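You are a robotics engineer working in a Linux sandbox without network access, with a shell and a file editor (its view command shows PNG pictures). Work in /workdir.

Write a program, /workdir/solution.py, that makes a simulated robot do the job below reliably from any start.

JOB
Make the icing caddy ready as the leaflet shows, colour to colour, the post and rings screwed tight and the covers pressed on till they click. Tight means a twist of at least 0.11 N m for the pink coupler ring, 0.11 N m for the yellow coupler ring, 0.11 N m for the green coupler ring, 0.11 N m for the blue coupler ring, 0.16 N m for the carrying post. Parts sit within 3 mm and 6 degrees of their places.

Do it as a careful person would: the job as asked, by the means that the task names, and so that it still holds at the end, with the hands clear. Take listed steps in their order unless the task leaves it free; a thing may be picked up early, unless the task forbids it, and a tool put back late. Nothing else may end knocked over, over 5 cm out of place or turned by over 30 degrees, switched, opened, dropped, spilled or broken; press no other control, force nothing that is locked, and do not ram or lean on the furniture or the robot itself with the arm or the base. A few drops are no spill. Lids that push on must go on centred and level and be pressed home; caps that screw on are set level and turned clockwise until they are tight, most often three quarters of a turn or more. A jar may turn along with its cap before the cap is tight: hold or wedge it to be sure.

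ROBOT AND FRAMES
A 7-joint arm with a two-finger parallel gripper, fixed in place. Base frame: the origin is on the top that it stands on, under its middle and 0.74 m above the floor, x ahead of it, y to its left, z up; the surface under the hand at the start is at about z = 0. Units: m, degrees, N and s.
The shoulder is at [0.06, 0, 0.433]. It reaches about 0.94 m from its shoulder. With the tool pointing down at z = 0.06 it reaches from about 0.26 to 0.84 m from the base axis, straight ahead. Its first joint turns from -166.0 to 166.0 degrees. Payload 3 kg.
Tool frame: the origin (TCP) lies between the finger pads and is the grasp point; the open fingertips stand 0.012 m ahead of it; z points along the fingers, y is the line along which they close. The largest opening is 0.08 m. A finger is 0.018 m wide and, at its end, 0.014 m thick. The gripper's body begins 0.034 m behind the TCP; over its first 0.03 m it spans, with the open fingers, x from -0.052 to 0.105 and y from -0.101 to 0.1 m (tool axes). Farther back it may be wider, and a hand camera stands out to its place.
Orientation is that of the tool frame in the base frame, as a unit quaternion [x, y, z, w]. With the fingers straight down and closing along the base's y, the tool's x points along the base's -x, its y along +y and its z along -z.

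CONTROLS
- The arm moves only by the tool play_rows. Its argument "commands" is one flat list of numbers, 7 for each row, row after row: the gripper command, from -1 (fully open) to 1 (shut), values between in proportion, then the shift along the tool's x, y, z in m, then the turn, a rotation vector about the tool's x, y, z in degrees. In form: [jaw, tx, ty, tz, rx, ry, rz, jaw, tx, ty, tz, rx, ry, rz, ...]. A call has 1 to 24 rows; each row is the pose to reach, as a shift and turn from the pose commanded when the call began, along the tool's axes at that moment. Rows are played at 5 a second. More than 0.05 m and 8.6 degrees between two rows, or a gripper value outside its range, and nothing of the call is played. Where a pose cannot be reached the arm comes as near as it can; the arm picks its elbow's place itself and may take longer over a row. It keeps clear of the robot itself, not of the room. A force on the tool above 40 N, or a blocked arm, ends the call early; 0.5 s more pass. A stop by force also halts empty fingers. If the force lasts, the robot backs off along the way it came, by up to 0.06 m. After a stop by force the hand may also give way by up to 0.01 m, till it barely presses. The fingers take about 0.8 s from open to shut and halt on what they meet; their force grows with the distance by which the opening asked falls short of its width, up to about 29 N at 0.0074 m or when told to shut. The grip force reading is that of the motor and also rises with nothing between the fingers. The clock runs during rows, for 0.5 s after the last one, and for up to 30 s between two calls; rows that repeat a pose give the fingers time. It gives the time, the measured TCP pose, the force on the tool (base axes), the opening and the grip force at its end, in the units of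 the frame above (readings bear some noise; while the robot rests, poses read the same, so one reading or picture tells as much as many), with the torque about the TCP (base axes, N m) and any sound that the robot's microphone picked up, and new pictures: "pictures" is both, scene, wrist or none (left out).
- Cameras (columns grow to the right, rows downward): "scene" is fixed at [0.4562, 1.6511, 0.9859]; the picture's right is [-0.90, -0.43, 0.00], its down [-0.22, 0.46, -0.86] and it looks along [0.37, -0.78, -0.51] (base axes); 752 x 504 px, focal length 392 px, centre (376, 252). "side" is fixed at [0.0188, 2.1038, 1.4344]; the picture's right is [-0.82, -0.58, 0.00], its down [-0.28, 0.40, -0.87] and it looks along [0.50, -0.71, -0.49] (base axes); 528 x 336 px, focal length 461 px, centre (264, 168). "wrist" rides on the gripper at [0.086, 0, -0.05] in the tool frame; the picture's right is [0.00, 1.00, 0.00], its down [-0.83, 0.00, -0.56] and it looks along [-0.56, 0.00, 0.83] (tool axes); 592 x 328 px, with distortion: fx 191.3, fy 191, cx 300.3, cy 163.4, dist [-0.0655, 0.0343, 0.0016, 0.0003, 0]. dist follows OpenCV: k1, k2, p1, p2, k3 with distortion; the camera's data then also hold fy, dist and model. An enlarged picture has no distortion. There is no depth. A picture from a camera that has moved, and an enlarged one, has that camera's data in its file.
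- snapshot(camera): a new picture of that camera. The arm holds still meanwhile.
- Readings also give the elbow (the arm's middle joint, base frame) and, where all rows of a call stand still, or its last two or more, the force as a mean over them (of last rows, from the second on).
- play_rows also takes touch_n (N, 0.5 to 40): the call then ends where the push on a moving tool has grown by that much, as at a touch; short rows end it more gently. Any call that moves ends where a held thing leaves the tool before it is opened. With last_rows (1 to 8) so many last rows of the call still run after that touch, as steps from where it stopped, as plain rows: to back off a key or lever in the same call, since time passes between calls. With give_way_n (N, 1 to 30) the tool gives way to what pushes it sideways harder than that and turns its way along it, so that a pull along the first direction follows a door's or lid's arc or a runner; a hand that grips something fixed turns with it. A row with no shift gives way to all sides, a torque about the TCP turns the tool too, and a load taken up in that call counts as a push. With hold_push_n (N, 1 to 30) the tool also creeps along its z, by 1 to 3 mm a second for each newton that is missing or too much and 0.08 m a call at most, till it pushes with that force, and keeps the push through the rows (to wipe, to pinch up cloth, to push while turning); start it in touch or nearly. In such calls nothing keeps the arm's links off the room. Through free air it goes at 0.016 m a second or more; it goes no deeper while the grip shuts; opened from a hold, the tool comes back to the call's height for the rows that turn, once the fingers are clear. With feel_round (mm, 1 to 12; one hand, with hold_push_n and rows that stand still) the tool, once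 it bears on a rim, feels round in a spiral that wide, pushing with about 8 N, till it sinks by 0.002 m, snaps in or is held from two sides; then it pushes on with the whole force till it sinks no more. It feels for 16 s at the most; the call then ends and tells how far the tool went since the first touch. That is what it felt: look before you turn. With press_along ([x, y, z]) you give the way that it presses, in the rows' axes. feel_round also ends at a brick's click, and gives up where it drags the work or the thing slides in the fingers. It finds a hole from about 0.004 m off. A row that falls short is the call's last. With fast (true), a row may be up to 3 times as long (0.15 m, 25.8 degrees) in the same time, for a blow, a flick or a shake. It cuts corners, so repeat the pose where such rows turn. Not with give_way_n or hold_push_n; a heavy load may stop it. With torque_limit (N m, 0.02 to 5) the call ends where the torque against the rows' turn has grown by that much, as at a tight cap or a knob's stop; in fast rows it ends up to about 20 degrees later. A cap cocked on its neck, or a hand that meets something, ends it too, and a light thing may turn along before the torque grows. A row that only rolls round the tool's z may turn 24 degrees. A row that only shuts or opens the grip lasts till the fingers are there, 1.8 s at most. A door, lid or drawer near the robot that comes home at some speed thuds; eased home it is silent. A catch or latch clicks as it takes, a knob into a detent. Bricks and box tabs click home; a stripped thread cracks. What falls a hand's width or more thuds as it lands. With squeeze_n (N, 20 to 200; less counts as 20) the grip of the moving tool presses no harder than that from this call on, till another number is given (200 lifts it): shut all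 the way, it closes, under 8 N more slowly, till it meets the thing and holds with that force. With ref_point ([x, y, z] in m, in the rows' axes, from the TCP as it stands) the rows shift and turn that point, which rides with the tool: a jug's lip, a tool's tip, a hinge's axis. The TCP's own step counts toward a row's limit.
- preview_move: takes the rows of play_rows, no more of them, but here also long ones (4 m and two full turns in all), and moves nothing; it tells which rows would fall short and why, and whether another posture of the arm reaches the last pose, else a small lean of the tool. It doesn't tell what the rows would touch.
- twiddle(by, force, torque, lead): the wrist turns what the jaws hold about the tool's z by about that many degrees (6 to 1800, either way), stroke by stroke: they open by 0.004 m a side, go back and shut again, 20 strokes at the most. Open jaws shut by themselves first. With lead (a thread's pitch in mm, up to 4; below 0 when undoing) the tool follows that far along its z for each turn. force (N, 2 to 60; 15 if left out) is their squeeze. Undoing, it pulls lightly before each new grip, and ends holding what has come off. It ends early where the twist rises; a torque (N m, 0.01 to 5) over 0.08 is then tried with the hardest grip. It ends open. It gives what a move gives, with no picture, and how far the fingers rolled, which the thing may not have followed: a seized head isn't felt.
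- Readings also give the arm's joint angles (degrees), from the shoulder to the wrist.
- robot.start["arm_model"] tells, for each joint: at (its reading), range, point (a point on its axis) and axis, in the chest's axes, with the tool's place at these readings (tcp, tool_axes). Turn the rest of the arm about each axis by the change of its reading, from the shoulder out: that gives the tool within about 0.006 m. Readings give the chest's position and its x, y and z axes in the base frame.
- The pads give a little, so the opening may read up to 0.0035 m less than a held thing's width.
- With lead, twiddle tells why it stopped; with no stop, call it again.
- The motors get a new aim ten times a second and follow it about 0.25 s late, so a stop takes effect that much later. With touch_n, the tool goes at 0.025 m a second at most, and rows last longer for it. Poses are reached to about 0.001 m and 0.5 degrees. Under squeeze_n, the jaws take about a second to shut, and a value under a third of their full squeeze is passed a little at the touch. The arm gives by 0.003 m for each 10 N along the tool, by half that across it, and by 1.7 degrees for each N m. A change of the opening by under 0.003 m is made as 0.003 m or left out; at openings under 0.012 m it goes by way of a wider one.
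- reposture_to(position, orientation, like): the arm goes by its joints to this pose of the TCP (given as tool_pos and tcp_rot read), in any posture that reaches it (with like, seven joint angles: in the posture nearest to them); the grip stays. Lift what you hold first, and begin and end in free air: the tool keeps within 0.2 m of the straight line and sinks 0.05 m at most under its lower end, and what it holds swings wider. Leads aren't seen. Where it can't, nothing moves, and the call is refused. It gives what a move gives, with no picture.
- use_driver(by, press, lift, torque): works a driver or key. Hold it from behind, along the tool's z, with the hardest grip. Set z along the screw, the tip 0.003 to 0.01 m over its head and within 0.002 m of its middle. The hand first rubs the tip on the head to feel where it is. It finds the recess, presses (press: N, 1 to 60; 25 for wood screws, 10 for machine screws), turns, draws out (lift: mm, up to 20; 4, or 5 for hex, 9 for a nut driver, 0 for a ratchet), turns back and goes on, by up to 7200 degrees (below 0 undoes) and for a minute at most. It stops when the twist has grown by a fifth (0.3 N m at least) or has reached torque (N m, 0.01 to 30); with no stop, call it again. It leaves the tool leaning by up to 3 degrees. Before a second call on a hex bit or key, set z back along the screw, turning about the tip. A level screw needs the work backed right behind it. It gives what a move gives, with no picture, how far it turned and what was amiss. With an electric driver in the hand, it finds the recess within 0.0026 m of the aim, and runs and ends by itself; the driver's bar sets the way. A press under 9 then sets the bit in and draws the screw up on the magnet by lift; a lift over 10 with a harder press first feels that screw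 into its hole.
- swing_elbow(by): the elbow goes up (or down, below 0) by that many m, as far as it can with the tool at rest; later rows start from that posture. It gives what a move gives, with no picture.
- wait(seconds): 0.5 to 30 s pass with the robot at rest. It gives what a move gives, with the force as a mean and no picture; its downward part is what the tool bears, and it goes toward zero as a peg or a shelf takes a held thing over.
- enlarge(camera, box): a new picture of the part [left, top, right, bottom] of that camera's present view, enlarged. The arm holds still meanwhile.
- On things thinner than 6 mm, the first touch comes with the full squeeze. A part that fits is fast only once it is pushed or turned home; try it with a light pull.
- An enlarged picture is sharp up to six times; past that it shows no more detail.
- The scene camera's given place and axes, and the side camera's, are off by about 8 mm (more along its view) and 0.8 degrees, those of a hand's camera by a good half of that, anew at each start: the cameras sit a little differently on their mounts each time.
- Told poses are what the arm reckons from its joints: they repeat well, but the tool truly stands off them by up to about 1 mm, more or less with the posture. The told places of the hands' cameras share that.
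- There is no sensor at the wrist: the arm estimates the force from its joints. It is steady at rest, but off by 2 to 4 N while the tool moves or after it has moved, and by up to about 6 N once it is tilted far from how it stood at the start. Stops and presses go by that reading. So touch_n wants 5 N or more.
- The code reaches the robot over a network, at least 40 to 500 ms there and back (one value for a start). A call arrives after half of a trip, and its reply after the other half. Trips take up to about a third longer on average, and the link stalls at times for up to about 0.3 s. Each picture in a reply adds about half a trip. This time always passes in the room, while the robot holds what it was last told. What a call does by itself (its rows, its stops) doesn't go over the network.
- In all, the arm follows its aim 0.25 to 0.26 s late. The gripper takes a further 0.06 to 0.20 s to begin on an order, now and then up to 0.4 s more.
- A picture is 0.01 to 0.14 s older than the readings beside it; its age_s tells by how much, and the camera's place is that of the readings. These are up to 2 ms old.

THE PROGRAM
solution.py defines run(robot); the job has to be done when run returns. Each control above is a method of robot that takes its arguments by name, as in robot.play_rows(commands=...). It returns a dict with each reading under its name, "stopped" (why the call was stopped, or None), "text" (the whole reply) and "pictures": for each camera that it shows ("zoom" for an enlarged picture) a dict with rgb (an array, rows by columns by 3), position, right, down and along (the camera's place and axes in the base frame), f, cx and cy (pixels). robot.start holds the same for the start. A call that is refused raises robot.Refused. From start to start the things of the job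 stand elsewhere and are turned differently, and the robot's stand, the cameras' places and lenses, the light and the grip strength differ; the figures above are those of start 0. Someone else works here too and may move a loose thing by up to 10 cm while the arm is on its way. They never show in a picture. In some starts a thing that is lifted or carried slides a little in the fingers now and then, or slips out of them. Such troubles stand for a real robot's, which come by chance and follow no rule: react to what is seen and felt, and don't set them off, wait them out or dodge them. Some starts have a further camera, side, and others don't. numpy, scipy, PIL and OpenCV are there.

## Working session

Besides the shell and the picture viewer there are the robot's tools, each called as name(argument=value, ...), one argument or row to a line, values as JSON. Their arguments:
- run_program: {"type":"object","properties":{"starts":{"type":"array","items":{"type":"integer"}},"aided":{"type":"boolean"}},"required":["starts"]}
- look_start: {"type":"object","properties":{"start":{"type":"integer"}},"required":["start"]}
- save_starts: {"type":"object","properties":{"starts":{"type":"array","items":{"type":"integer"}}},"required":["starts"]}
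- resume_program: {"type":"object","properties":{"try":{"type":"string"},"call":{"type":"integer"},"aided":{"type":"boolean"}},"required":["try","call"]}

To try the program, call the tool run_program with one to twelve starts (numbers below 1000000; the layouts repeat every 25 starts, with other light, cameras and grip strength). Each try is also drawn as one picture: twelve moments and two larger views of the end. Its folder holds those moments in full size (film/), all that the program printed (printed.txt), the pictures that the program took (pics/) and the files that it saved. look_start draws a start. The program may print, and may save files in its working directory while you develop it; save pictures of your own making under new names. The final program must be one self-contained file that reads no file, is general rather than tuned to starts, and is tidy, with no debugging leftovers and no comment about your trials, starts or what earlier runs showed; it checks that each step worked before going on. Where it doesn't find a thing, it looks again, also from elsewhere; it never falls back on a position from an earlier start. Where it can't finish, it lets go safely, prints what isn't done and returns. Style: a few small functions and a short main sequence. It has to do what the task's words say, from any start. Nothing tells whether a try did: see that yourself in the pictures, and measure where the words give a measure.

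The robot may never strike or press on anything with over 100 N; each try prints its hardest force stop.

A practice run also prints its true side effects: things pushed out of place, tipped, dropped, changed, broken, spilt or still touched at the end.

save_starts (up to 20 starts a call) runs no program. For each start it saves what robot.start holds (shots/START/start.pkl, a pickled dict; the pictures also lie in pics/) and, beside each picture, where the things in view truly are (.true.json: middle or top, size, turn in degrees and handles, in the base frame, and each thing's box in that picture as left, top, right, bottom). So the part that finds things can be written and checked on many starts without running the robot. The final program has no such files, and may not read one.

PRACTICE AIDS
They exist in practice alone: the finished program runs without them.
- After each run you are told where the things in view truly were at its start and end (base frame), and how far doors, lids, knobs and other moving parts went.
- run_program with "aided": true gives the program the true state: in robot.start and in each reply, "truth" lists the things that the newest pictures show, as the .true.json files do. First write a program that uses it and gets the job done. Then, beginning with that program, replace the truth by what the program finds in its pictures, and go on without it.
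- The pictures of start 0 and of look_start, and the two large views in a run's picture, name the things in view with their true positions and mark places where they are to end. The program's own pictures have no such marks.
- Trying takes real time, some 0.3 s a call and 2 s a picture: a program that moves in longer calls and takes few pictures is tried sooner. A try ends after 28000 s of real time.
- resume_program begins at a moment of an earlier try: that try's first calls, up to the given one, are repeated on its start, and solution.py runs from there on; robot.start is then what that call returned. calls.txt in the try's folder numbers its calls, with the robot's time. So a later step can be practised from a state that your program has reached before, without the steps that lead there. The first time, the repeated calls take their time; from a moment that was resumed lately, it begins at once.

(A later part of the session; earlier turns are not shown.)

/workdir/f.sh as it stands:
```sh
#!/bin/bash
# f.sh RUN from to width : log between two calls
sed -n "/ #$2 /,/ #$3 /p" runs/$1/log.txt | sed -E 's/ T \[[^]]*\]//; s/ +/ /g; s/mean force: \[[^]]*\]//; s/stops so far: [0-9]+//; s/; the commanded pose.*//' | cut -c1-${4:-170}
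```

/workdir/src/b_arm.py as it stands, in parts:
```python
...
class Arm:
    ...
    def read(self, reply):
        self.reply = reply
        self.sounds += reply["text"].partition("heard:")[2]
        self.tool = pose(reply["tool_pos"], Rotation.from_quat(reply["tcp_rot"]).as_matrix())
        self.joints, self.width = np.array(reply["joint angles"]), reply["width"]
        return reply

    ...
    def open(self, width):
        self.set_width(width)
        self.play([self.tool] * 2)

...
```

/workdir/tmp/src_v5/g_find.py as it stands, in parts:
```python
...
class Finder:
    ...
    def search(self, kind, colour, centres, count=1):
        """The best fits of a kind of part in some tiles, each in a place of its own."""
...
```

```bash
cd /workdir; cat > tmp/d8.py <<'E'
import re,glob,numpy as np
for f in sorted(glob.glob('runs/01[8]*/log.txt')+glob.glob('runs/02*/log.txt')):
    L=open(f).read().split('\n'); I=[i for i,l in enumerate(L) if 'seated post' in l]
    if len(I)<2: continue
    F=[np.hypot(*eval(re.search(r' F (\[[^]]*\])',l)[1])[:2]) for l in L[I[0]:I[1]] if 'j1.00' in l]
    c=[l for l in L[:I[0]] if ' caddy ' in l]
    print(f[5:16],' | '.join(re.sub(' +',' ',L[i][19:]) for i in I[:2]+I[-1:]),'F',np.round(max(F or [0])), re.sub(' +',' ',c[-1][12:]) if c else '')
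E
python3 tmp/d8.py; cat src/d_view.py
```

```text
018_start0/ 0.795 44.6 [-1.15 0.02 5.58] 0.649 | 0.767 51.3 [-0.59 -0.01 0.49] 0.225 | 0.827 49.5 [-0.37 0.06 -1.28] 0.434 F 8.0  0.915 69.5 [-0.53 -0.14 -0.02]
020_start6/ 0.745 37.6 [ 0.06 -0.52 5.71] 0.169 | 0.795 54.1 [ 0.25 -0.54 0.92] 0.372 | 0.795 54.1 [ 0.25 -0.54 0.92] 0.372 F 7.0  0.95 103 [0.11 0.4 0.32]
020_start9/ 0.83 38.7 [0.45 1.47 4.31] 0.491 | 0.784 54.2 [ 1.06 -0.01 0.29] 0.241 | 0.891 57.4 [ 0.63 -0.23 -0.99] 0.539 F 10.0  0.903 39.3 [0.59 0.45 0.02]
021_start4/ 0.737 22.5 [-1.17 -0.42 5.33] 0.339 | 0.689 40.4 [-2.43 -0.66 0.98] 0.214 | 0.689 40.4 [-2.43 -0.66 0.98] 0.214 F 14.0  0.877 38.6 [-0.45 -0.65 0.29]
022_start7/ 0.734 28.7 [0.93 0.07 5.2 ] 1.2 | 0.79 49.2 [ 1.71 -2.46 0.11] 0.334 | 0.844 52.4 [ 1.81 -2.49 -1.84] 0.908 F 14.0  0.862 53.6 [-0.03 0.74 0.4 ]
023_start4/ 0.714 15 [-0.01 1.42 4.6 ] 0.85 | 0.698 42.4 [0.24 0.42 0.82] 0.235 | 0.823 49.1 [-0.24 0.96 -1.19] 0.61 F 10.0  0.916 75.3 [ 0.23 -0.5 0.03]
023_start5/ 0.855 45.9 [-1.09 0.99 5.85] 0.454 | 0.824 59 [-1.51 -0.15 0.75] 0.166 | 0.87 60.6 [-1.18 -0.11 1.79] 0.134 F 10.0  0.976 61.6 [-0.95 -0.01 0.1 ]
024_start1/ 0.825 50.2 [-1. 0.51 5.01] 0.204 | 0.808 56.3 [-0.73 0.44 0.54] 0.198 | 0.821 55.2 [-0.59 0.47 2.33] 0.242 F 5.0  0.944 60.4 [-0.35 0.13 0.07]
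024_start3/ 0.829 41.2 [ 0.99 -1.13 4.96] 0.049 | 0.676 38.6 [ 1.18 -1.61 1.2 ] 0.414 | 0.845 50.7 [ 0.57 -2.13 -1.66] 0.799 F 7.0  0.938 43 [ 1.1 -0. 0.14]
024_start6/ 0.319 -2.76 [-0.01 0.08 -0.11] 0.0818 | 0.272 -15.7 [1.72 1.3 0.34] 1.98 | 0.165 -29.9 [ 0.95 0.65 -0.77] 1.24 F 0  0.877 61.1 [0.15 0.41 0.19]
025_start11 0.792 27.1 [0.17 0.01 4.6 ] 0.992 | 0.818 58.5 [ 0.68 -0.22 0.64] 0.422 | 0.847 52.2 [ 0.72 -0.81 -1.35] 0.574 F 10.0  0.942 34.7 [ 0.39 0.78 -0.49]
025_start12 0.823 40.2 [0.23 1.12 5.21] 0.0191 | 0.759 50.9 [0.68 0.9 0.61] 0.245 | 0.82 55.5 [ 0.47 -0.2 1.99] 0.239 F 7.0  0.935 68 [-0.21 1.56 0.33]
025_start6/ 0.76 36.3 [ 1.15 -0.63 5.53] 0.194 | 0.776 51.9 [ 0.83 -0.85 0.59] 0.43 | 0.881 55.4 [ 0.78 -1.2 -1.27] 0.693 F 6.0  0.944 103 [0.49 0.98 0.01]
026_start10 0.772 25.7 [ 0.55 -0.92 5.43] 0.449 | 0.753 49.8 [ 1.06 -1.83 0.85] 0.227 | 0.803 52.4 [ 0.41 -1.25 1.59] 0.162 F 9.0  0 0 [0. 0. 0.]
026_start11 0.789 42.5 [-0.09 0.49 5.24] 0.41 | 0.834 59.9 [ 1.39 -1.3 0.93] 0.46 | 0.848 51.5 [ 1.6 -1.28 -1.65] 0.585 F 9.0  0.955 61 [ 0.07 0.31 -0.38]
026_start2/ 0.687 21 [-2.67 -1.84 2.51] 0.419 | 0.532 11.3 [-4.83 -1.68 5.33] 1.87 | 0.778 52.9 [-4.72 -1.45 0.03] 0.338 F 10.0  0.856 19.2 [ 1.23 -1.48 -0.94]
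026_start8/ 0.799 42.3 [0.51 0.31 6.09] 0.388 | 0.809 57.7 [0.07 0.1 0.83] 0.326 | 0.809 57.7 [0.07 0.1 0.83] 0.326 F 10.0  0.947 89.7 [0.9 1.13 0.42]


# ---------------------------------------------------------------- pictures

# From and to which hue a colour goes, counted from the board's, and its least saturation.
HUES = {"pink": (270, 333, 0.15), "yellow": (3.2, 27, 0.18), "green": (27, 130, 0.2), "blue": (140, 220, 0.08)}


def disc(radius):
    return cv2.getStructuringElement(cv2.MORPH_ELLIPSE, (2 * radius + 1,) * 2)


def camera_pose(picture):
    axes = np.stack([picture["right"], picture["down"], picture["along"]], 1)
    return pose(picture["position"], Rotation.from_matrix(axes).as_matrix())


class Mount:
    """Where the wrist camera sits on the tool, as told and as corrected from pictures."""

    def __init__(self, picture, tool):
        self.told, self.correction = inverse(tool) @ camera_pose(picture), np.eye(4)
        self.lens = {name: picture[name] for name in ("f", "cx", "cy", "dist")}
        self.size = np.array(picture["rgb"].shape[1::-1])

    def box(self, target, zoom):
        """The part of the camera's picture to enlarge round a point given in the tool frame."""
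        x, y, z = carry(inverse(self.told @ self.correction), target)
        lens, square = self.lens, (x * x + y * y) / (z * z)
        scale = lens["f"] / z * (1 + lens["dist"][0] * square + lens["dist"][1] * square ** 2)
        half = self.size / 2 / zoom
        centre = np.clip([lens["cx"] + scale * x, lens["cy"] + scale * y], half, self.size - half)
        return np.clip([*(centre - half), *(centre + half)], 0, [*self.size, *self.size]).round(1).tolist()


class View:
    """An enlarged wrist picture with its camera."""

    def __init__(self, picture, mount, width):
        self.mount, self.told, self.width = mount, camera_pose(picture), width
        self.focal, self.centre = picture["f"], np.array([picture["cx"], picture["cy"]]) - 0.5
        self.rgb = cv2.GaussianBlur(np.asarray(picture["rgb"], np.float32), (0, 0), 0.7)
        self.size, self.tool = mount.size, self.told @ inverse(mount.told)
        self.fingers = self.cover([carry(self.tool, cloud) for cloud in finger_clouds(width, 0.05)], 2 * MM)

    @property
    def camera(self):
        return self.told @ self.mount.correction

    @property
    def eye(self):
        return self.camera[:3, 3]

    def project(self, points):
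        local = carry(inverse(self.camera), points)
        return self.centre + self.focal * local[..., :2] / np.maximum(local[..., 2:], 0.01)

    def on_level(self, pixels, z):
        """Where the rays through pixels meet the level z."""
        slopes = (np.asarray(pixels) - self.centre) / self.focal
        rays = np.append(slopes, np.ones_like(slopes[..., :1]), -1) @ self.camera[:3, :3].T
        return self.eye + rays * (z - self.eye[2]) / np.minimum(rays[..., 2:], -0.02)

    def pixels_per_metre(self, point):
        return self.focal / max((point - self.eye) @ self.camera[:3, 2], 0.01)

    def cover(self, clouds, margin=0.0):
        """The mask of the pixels that the hulls of some clouds of points cover."""
        mask = np.zeros(self.rgb.shape[:2], np.uint8)
        for cloud in clouds:
            hull = cv2.convexHull(np.clip(self.project(cloud), -2e4, 2e4).round().astype(np.int32))
            cv2.fillConvexPoly(mask, hull, 1)
            if margin:
                cv2.polylines(mask, [hull], True, 1, 1 + int(2 * margin * self.pixels_per_metre(cloud.mean(0))))
        return mask > 0

    def covered_by(self, parts, behind=None):
        """The mask of the pixels that parts cover, or only what of them stands in front of a point."""
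        clouds = [carry(part.frame, cloud) for part in parts for cloud in part.shape.hulls]
        return self.cover([cloud for cloud in clouds if behind is None
                           or norm(cloud.mean(0) - self.eye) < norm(behind - self.eye)], MM)

    def shows(self, pixels, hidden=None, border=3):
        """Which pixels lie in the picture and are not covered."""
        column, row = np.moveaxis(np.clip(pixels, 0, self.size - 1).astype(int), -1, 0)
        covered = self.fingers if hidden is None else self.fingers | hidden
        return ((pixels > border) & (pixels < self.size - 1 - border)).all(-1) & ~covered[row, column]

    def sample(self, pixels, image=None):
        maps = np.asarray(pixels, np.float32)
        return cv2.remap(self.rgb if image is None else image, maps, None, cv2.INTER_LINEAR,
                         borderMode=cv2.BORDER_REPLICATE)

    def edges(self, shape, frame, hidden=None):
        """The shape's edge points in sight: in space, in the picture, and their normals there."""
        points, tangents = shape.seen_edges(carry(inverse(frame), self.eye))
        pixels = self.project(carry(frame, points))
        along = self.project(carry(frame, points + 0.1 * MM * tangents)) - pixels
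        shown = self.shows(pixels, hidden)
        return carry(frame, points)[shown], pixels[shown], unit(along[shown, ::-1] * [1, -1])

    def nearest_edges(self, pixels, normals, spread):
        """How far along each normal the picture has an edge, and how well that one matches."""
        offsets = np.arange(-2 * np.ceil(spread) - 2, 2 * np.ceil(spread) + 2.1, 0.5)
        across = pixels[:, None] + offsets[:, None] * normals[:, None]
        along = normals[:, None, ::-1] * [1, -1]
        lines = [np.sqrt(self.sample(across + k * along) + 20) for k in (-2.4, -1.2, 0, 1.2, 2.4)]
        profile = sum(lines) / len(lines)
        rise = norm(profile[:, 4:] - profile[:, :-4])
        before, at, after = rise[:, :-2], rise[:, 1:-1], rise[:, 2:]
        places = offsets[3:-3] + 0.25 * np.clip((before - after) / np.minimum(before - 2 * at + after, -1e-6), -1, 1)
        match = (at >= before) * (at > after) * at ** 2 / (at ** 2 + 0.45 ** 2) * np.exp(-0.5 * (places / spread) ** 2)
        best = np.arange(len(pixels)), match.argmax(1)
        return places[best], match[best]

    def hsv(self):
        return cv2.cvtColor(self.rgb, cv2.COLOR_RGB2HSV)

    def coloured(self, colour, board_hue):
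        """The mask of the pixels of a colour. Hues count from the board's, which takes out the cast."""
        low, high, least = HUES[colour]
        hue = (self.hsv[..., 0] - board_hue) % 360
        return ((hue > low) & (hue < high) & (self.hsv[..., 1] > least) & (self.hsv[..., 2] > 20)).astype(np.float32)

    def gradients(self):
        """The structure tensor's parts xx, xy and yy, over all colour channels."""
        down, right = np.gradient(np.sqrt(self.rgb + 20), axis=(0, 1))
        return [(first * second).sum(2) for first, second in ((right, right), (right, down), (down, down))]

    def corners(self, blur):
        """How strongly the picture changes in all directions near each pixel."""
        xx, xy, yy = [cv2.GaussianBlur(part, (0, 0), blur) for part in self.gradients]
        return np.sqrt(np.maximum(0, (xx + yy) / 2 - np.hypot((xx - yy) / 2, xy)))

    def edge_maps(self, tolerance):
        """For each of 12 directions, how strong an edge across it runs near each pixel."""
        xx, xy, yy = [cv2.GaussianBlur(part, (0, 0), 0.8) for part in self.gradients]
        square = np.hypot(xx - yy, 2 * xy)
        strength, direction = square / (square + 0.25 ** 2), np.degrees(np.arctan2(2 * xy, xx - yy)) / 2
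        maps = [strength * (np.abs(wrap(direction - angle, 180)) < 20) for angle in range(0, 180, 15)]
        return np.array([cv2.GaussianBlur(cv2.dilate(one, disc(int(tolerance))), (0, 0), tolerance / 2) for one in maps])


def edge_equations(view, shape, frame, spread, hidden):
    """Normal equations for a small change of a shape's pose and of the camera's mount."""
    points, pixels, normals = view.edges(shape, frame, hidden)
    if not len(points):
        return np.zeros((12, 12)), np.zeros(12), np.zeros(0)
    middle = carry(frame, shape.middle)
    spread = max(spread * view.pixels_per_metre(middle), 1.0)
    offsets, match = view.nearest_edges(pixels, normals, spread)
    local = carry(inverse(view.camera), points)
    slant = -np.einsum("nk,nk->n", normals, local[:, :2]) / local[:, 2]
    rate = np.column_stack([normals, slant]) * view.focal / local[:, 2:]
    in_base = rate @ view.camera[:3, :3].T
    rows = np.hstack([in_base, np.radians(np.cross(points - middle, in_base)),
                      -rate, -np.radians(np.cross(local, rate))])
    weighted = rows.T * match / (2 * spread) ** 2
    return weighted @ rows, weighted @ offsets, match


def nudged(frame, change, about):
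    """A pose shifted by change[:3] and turned by the rotation vector change[3:] about a point."""
    return pose(about + change[:3]) @ turn(unit(change[3:]), norm(change[3:])) @ pose(-about) @ frame


class Fit:
    """A shape's pose, the share of its edges that pictures bear out, and how much speaks for it."""

    def __init__(self, frame, matches):
        self.frame, self.matches = frame, matches
        self.quality, self.evidence = matches.sum() / max(len(matches), 25), (matches - 0.4).sum()


RESTING = (0.02, 0.02, 0.05 * MM, 0.05, 0.05, 30)
PROPPED = (0.02, 0.02, 5 * MM, 8, 8, 30)
FREE = (0.02, 0.02, 0.02, 30, 30, 30)
FINE = (2.5 * MM, 1.6 * MM, 1 * MM, 0.6 * MM, 0.4 * MM, 0.3 * MM, 0.25 * MM)


def fit(views, shape, guess, leeway=RESTING, spreads=FINE, hidden=None, axes=np.eye(3), mount_leeway=None):
    """The pose near a guess at which a shape's edges lie on those of the pictures, and how well they do.

    The leeway tells how far the guess may be off, in shifts along and turns about the given axes.
    With a mount_leeway the camera's mount is corrected at the same time.
    """
    frame, mount, count = guess, views[0].mount, 6 if mount_leeway is None else 12
    hidden, both = hidden or [None] * len(views), np.kron(np.eye(2), axes)
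    prior = np.zeros((12, 12))
    prior[:6, :6] = both @ np.diag(np.power(leeway, -2.0)) @ both.T
    prior[6:, 6:] = np.diag(np.power(mount_leeway or FREE, -2.0))
    for spread in np.repeat(spreads, 2):
        squares, sides, matches = zip(*[edge_equations(view, shape, frame, spread, mask)
                                        for view, mask in zip(views, hidden)])
        middle = carry(frame, shape.middle)
        drift = np.concatenate([middle - carry(guess, shape.middle), turn_between(guess, frame),
                                mount.correction[:3, 3], turn_between(np.eye(4), mount.correction)])
        change = np.linalg.solve((sum(squares) + prior)[:count, :count], (sum(sides) - prior @ drift)[:count])
        frame = nudged(frame, change[:6], middle)
        if mount_leeway:
            mount.correction = mount.correction @ nudged(np.eye(4), change[6:], np.zeros(3))
    return Fit(frame, np.concatenate(matches))


def refind_caddy(view, guess, hidden=None):
    """The best fit of the caddy within some centimetres of a guess."""
    fits = [fit([view], CADDY, guess @ pose(offset), spreads=(4 * MM, 2 * MM, MM), hidden=[hidden])
            for offset in grid(spaced(-0.012, 0.012, 0.012), spaced(-0.02, 0.02, 0.004), [0])]
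    return max(fits, key=lambda one: one.evidence)


def calibrate(views, guess):
    """The caddy's pose in pictures from several sides; corrects the camera's mount so that they agree."""
    seen = [refind_caddy(view, guess).frame for view in views]
    rates = [np.hstack([np.eye(2), -view.camera[:2, :2]]) for view in views]
    offsets = [(frame - guess)[:2, 3] for frame in seen]
    change = np.linalg.lstsq(np.vstack(rates), np.concatenate(offsets), rcond=0.05)[0]
    views[0].mount.correction = pose([*change[2:], 0])
    start = shifted(pose(guess[:3, 3], seen[0][:3, :3]), [*change[:2], 0])
    found = fit(views, CADDY, start, (0.02, 0.02, 0.005, 0.05, 0.05, 10), (3 * MM,) + FINE,
                mount_leeway=(0.005,) * 3 + (0.5,) * 3)
    dbg("calibrated", found.quality, change * 1e3, views[0].mount.correction[:3, 3] * 1e3, turn_between(np.eye(4), views[0].mount.correction), found.frame[:3, 3] * 1e3)  #D
    if found.quality < 0.6:
        raise Trouble("the pictures of the caddy do not agree")
    return found.frame


def top_view(view, frame, x_range, y_range, step):
    """The picture as seen from straight above a frame's plane, and where it shows anything."""
    x, y = np.meshgrid(np.arange(*x_range, step), np.arange(*y_range, step))
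    pixels = view.project(carry(frame, np.stack([x, y, 0 * x], -1)))
    return view.sample(pixels), view.shows(pixels)


def caddy_template(angle, step):
    """Brightness and extent of the caddy with a strip of board round it, seen from above."""
    size = int(0.4 / step)
    brightness, extent = np.zeros((2, size, size), np.float32)
    strip = rectangle(np.add(CADDY_X, (-0.012, 0.012)), np.add(CADDY_Y, (-0.012, 0.012)))
    layers = [(extent, strip, 1), (brightness, strip, 0.8), (brightness, rectangle(CADDY_X, CADDY_Y), 0.35)]
    layers += [(brightness, rim, 0.2) for rim in POCKET_RIMS] + [(brightness, label, 0.9) for label in LABELS]
    for image, corners, value in layers:
        pixels = carry(turn(Z, angle), corners)[:, :2] / step + size // 2
        cv2.fillConvexPoly(image, (pixels * 16).astype(np.int32), value, shift=4)
    return cv2.GaussianBlur(brightness, (0, 0), 1), extent


def spot_caddy(view):
    """The caddy's pose in a wide picture, and how well its edges match there."""
    step, level = 4 * MM, pose([*view.eye[:2], CADDY_TOP])
    image, shown = top_view(view, level, (-0.7, 0.7), (-0.7, 0.7), step)
    brightness = cv2.GaussianBlur(np.where(shown, image.max(2), image.mean()), (0, 0), 1)
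    finds = []
    for angle in range(0, 360, 3):
        template, extent = caddy_template(angle, step)
        likeness = cv2.matchTemplate(brightness, template, cv2.TM_CCOEFF_NORMED, mask=extent)
        _, best, _, corner = cv2.minMaxLoc(np.where(np.abs(likeness) < 1, likeness, 0))
        middle = (np.array(corner) + len(template) // 2) * step - 0.7
        finds.append((best, level @ pose([*middle, 0]) @ turn(Z, angle)))
    finds.sort(key=lambda find: -find[0])
    fits = [fit([view], CADDY, guess, spreads=(5 * MM, 3 * MM, 2 * MM, MM)) for _, guess in finds[:6]]
    return max(fits, key=lambda result: result.quality)
```

```bash
cd /workdir; ./f.sh 026_start8 402 560 150 | grep  "found\|refit green\|TROUBLE\|PLAN green" ; cat src/g_find.py
```

```text
 1731 found pink cover 0.494 6.96 [0.62 0.13 0.06] 90 0
 1731 found pink cover 0 0 [0.56 0.46 0.02] 180 0
 1731 found green cover 0.52 18.8 [0.49 0.26 0.06] 90 0
 1769 found pink cover 0.765 39.4 [0.55 0.46 0.01] 90 0
 1769 found pink cover 0.445 4.68 [0.62 0.13 0.06] 90 0
 1770 PLAN green cover None 4.09 -135 0.028 0.04 [0.49 0.26 0.06] 90
 1779 refit green cover 0.562 17.7 [-16.41 -11.54 0. ] [ -0. 0. -85.85]
 2067 TROUBLE no cover was found that the hand can take
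 2081 found green cover 0.706 25.4 [0.48 0.27 0.06] 90 0
 2081 found green cover 0.273 -8.74 [0.47 0.29 0.06] 2.47 0
 2082 PLAN green cover None 3.47 -128 0.028 0.04 [0.48 0.27 0.06] 90
 2090 refit green cover 0.598 21.6 [ -8.56 -21.59 0. ] [ -0. 0. -81.99]
 2091 TROUBLE no cover was found that the hand can take
 2107 found green cover 0.474 15.5 [0.49 0.26 0.06] 90 0
 2107 found green cover 0.265 -24 [0.49 0.28 0.06] 90 0
 2108 PLAN green cover None 3.59 -128 0.028 0.04 [0.49 0.26 0.06] 90
 2115 refit green cover 0.596 21.4 [-14.52 -12.24 -0. ] [ 0. -0. -84.78]
 2115 TROUBLE no cover was found that the hand can take
 2131 found green cover 0.487 19.5 [0.49 0.26 0.06] 90 0
 2131 found green cover 0.165 -42.6 [0.51 0.25 0.06] 0.000471 0
 2132 PLAN green cover None 3.59 -128 0.028 0.04 [0.49 0.26 0.06] 90
 2140 refit green cover 0.577 19.3 [-14.69 -13.79 0. ] [ -0. 0. -83.94]
 2141 TROUBLE no cover was found that the hand can take


# ---------------------------------------------------------------- finding things

# How each kind of part may rest: the lean of its axis, and the step in which its heading is tried.
ATTITUDES = {
    "post": [(0, 360), (88.3, 6)],
    "bottle": [(0, 15), (90, 12)],
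    "tip": [(0, 360), (107, 15)],
    "ring": [(0, 360), (180, 360), (90, 18), (38, 30), (142, 30)],
    "cover": [(0, 360), (180, 360), (90, 18)],
}
LEVELS = (0, BOARD_TOP, CADDY_TOP)
LEAFLET = Shape(outline(LEAFLET_CORNERS, 10 * MM))


def grounded(shape, frame, level):
    """The frame moved up or down till the shape touches a level."""
    return shifted(frame, Z * (level - carry(frame, shape.skin)[:, 2].min()))


def settled(floor, shape, frame):
    """The frame moved up or down till the shape touches the floor, whose steps may be a little off."""
    skin = carry(frame, shape.skin[::3])
    below = floor.top(skin + around(np.arange(0, 360, 90), 2.5 * MM)[:, None]).min(0)
    return shifted(frame, Z * (below - skin[:, 2]).max())


@functools.cache
def resting_poses(kind, tilt, step):
    """The ways in which a part may rest at a tilt on the level 0, with its middle over the origin."""
    shape, headings = SHAPES[kind], np.arange(0, 90 if kind == "bottle" and not tilt else 360, step)
    return turn(Z, headings) @ grounded(shape, turn(Y, tilt) @ pose(-shape.middle), 0)


def can_rest(floor, shape, frame):
    """Whether a part that touches a level is borne there and is not sunk in a higher one."""
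    skin = carry(frame, shape.skin[::7])
    level, below = skin[:, 2].min(), floor.top(skin)
    sunk = (below - skin[:, 2] > 5 * MM).mean() > 0.08
    propped = floor.top(skin, 4).max() > level + 3 * MM or not 20 < min(lean(frame), 180 - lean(frame)) < 60
    return (np.abs(below - level) < MM).any() and propped and not sunk


def read_labels(view, caddy, hue):
    """For each colour, where along the caddy the pocket with its label is."""
    labels = [view.project(carry(caddy, (label + label.mean(0)) / 2))[None] for label in LABELS]
    shares = {colour: [view.sample(label, view.coloured(colour, hue)).mean() for label in labels] for colour in COLOURS}
    order = max(itertools.permutations(COLOURS), key=lambda row: sum(shares[one][k] for k, one in enumerate(row)))
    return dict(zip(order, POCKETS))


def spot_leaflet(views, board):
    """The pose of the leaflet's lower edge: it is white just inside its outline and not outside."""
    options = grid(spaced(-0.16, 0.16, 0.01), spaced(0.1, 0.26, 0.01), spaced(-12, 12, 2))
    frames = board @ pose(options * [1, 1, 0]) @ turn(Z, options[:, 2])
    rim, likeness = LEAFLET.edges[::2, :3], 0
    outward = 0.01 * unit(rim - LEAFLET_CORNERS.mean(0))
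    for view in views:
        white = cv2.GaussianBlur((view.hsv[..., 1] < 0.33) * view.hsv[..., 2], (0, 0), 1.5)
        inner, outer = [view.project(carry(frames, rim + side * outward)) for side in (-1, 1)]
        likeness += ((view.sample(inner, white) - view.sample(outer, white)) * view.shows(outer)).sum(1)
    return fit(views, LEAFLET, frames[likeness.argmax()], spreads=(6 * MM, 4 * MM, 2 * MM, MM))


class Finder:
    """Looks for loose parts in some pictures, leaving out what is covered by things known already."""

    def __init__(self, views, world, hidden):
        self.views, self.world, self.hidden = views, world, hidden
        self.maps, self.paints = {}, {}

    def leave_out(self, part):
        for view, hidden in zip(self.views, self.hidden):
            hidden |= view.covered_by([part])

    def paint(self, index, colour, point):
        """Where a picture has a colour or, with no colour, how much it glints like steel near a point."""
        if (index, colour) not in self.paints:
            view = self.views[index]
            scale = view.pixels_per_metre(point) * MM
            paint = view.coloured(colour, self.world.hue) if colour else view.corners(3 * scale) * scale ** 0.5 / 0.75
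            self.paints[index, colour] = (paint.clip(0, 1) * ~self.hidden[index]).astype(np.float32)
        return self.paints[index, colour]

    def best_view(self, point, size):
        """The index of the picture that best shows so large a thing on a point of the floor, or None."""
        ring = point + around(np.arange(0, 360, 30), 0.02, 0.02)
        box = point + around(np.arange(0, 360, 30), (TILE + size) / 2, np.tile([0, size], 6))
        merits = [view.shows(view.project(ring), hidden).mean() + view.shows(view.project(box)).mean()
                  + 0.5 * unit(view.eye - point)[2] - 3 * (not view.shows(view.project(ring.mean(0))))
                  for view, hidden in zip(self.views, self.hidden)]
        return int(np.argmax(merits)) if max(merits) > 0.7 else None

    def guesses(self, kind, colour, centre):
        """The likeliest resting poses with their middles in one tile: likeness, pose and the eye."""
        shape, index = SHAPES[kind], self.best_view(centre, SHAPES[kind].length)
        if index is None:
            return []
        view = self.views[index]
        offsets = grid(*[spaced(-TILE / 2, TILE / 2, 2.5 * MM)] * 2, [0]) @ self.world.board[:3, :3].T
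        paint, found = self.paint(index, colour, centre), []
        shares = view.sample(view.project(centre + offsets + Z * shape.radius)[None], paint)
        if (shares > (0.12 if kind == "post" else 0.3)).mean() < 0.04:
            return []
        if index not in self.maps:
            self.maps[index] = view.edge_maps(1.5 * MM * view.pixels_per_metre(centre) + 0.5)
        for attitude in ATTITUDES[kind]:
            frames = shifted(resting_poses(kind, *attitude), centre)
            likeness = np.array([self.likeness(index, shape, frame, offsets, paint) for frame in frames])
            found += [(likeness[row].max(), shifted(frames[row], offsets[likeness[row].argmax()]), view.eye)
                      for row in np.argsort(-likeness.max(1))[:3]]
        return found

    def likeness(self, index, shape, frame, offsets, paint):
        """How well one picture's edges, and its mask of a colour, agree with a pose at each of some offsets."""
        view = self.views[index]
        points, tangents = shape.seen_edges(carry(inverse(frame), view.eye))
        points, tangents = [some[::1 + len(some) // 70] for some in (points, tangents)]
        middle, pixels = carry(frame, shape.middle), view.project(carry(frame, points))
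        bins = np.round(heading(view.project(carry(frame, points + MM * tangents)) - pixels) / 15 + 6) % 12
        shifts = view.project(middle + offsets)[:, None] - view.project(middle)
        column, row = np.moveaxis(np.clip(pixels + shifts, 0, view.size - 1).round().astype(int), -1, 0)
        edges = (self.maps[index][bins.astype(int), row, column] * ~self.hidden[index][row, column]).mean(1)
        shares = view.sample(view.project(shape.painted(frame)) + shifts, paint).mean(1)
        return edges if shape is SHAPES["post"] else edges * shares ** 0.5

    def judge(self, kind, colour, guess, spreads=FINE[:5]):
        """Fits a guess in the pictures that show it, aslant if it lies across a step; a wrong colour counts against it."""
        shape, middle = SHAPES[kind], carry(guess, SHAPES[kind].middle)
        indices = [index for index, view in enumerate(self.views) if view.shows(view.project(middle), border=12)]
        if not indices:
            return Fit(guess, np.zeros(0))
        views, hidden = zip(*[(self.views[index], self.hidden[index]) for index in indices])
        found = fit(views, shape, guess, RESTING, spreads, hidden)
        if np.ptp(self.world.floor.top(carry(found.frame, shape.skin[::7]))) > 2 * MM:
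            propped = fit(views, shape, found.frame, PROPPED, (4 * MM,) + spreads[:4], hidden)
            propped = fit(views, shape, settled(self.world.floor, shape, propped.frame), RESTING, spreads[1:], hidden)
            found = max(found, Fit(propped.frame, 0.9 * propped.matches), key=lambda one: one.evidence)
        shares = [view.sample(view.project(shape.painted(found.frame))[None], self.paint(index, colour, middle)).mean()
                  for index, view in zip(indices, views) if kind != "post"]
        return Fit(found.frame, found.matches * min(1, max(shares, default=1) / 0.45))

    def near(self, part, guesses):
        """The best fit of a part at or near some guesses: it may have rolled a little."""
        fits = []
        for offsets in ([np.zeros(3)], around(np.arange(0, 360, 60), 5 * MM), around(np.arange(0, 360, 40), 11 * MM)):
            fits += [self.judge(part.kind, part.colour, shifted(guess, offset), spreads=FINE)
                     for guess in guesses for offset in offsets]
            found = max(fits, key=lambda one: one.evidence)
            if found.quality > 0.62:
                break
        return found

    def on_levels(self, kind, frame, eye):
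        """The poses along the eye's line of sight in which a guess rests on a level that is there."""
        shape = SHAPES[kind]
        middle = carry(frame, shape.middle)
        for level in LEVELS:
            rise = grounded(shape, frame, level)[2, 3] - frame[2, 3]
            shift = (eye - middle) * rise / (eye - middle)[2]
            if can_rest(self.world.floor, shape, shifted(frame, shift)):
                yield shifted(frame, shift)

    def search(self, kind, colour, centres, count=1):
        """The best fits of a kind of part in some tiles, each in a place of its own."""
        guesses = [guess for centre in centres for guess in self.guesses(kind, colour, centre)]
        guesses.sort(key=lambda guess: -guess[0])
        tried, fits = np.zeros((0, 3)), []
        for likeness, frame, eye in guesses:
            key = [*carry(frame, SHAPES[kind].middle)[:2], lean(frame)]
            if (norm(tried - key) < 0.02).sum() < 3 and len(fits) < 6 * count + 12:
                tried = np.vstack([tried, key])
                fits += [self.judge(kind, colour, guess) for guess in self.on_levels(kind, frame, eye)]
        chosen = []
        for one in sorted(fits, key=lambda one: -one.evidence):
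            apart = [norm(carry(one.frame, SHAPES[kind].middle) - carry(other.frame, SHAPES[kind].middle)) > 0.02
                     for other in chosen]
            if all(apart):
                chosen.append(one)
        return chosen[:count]
```

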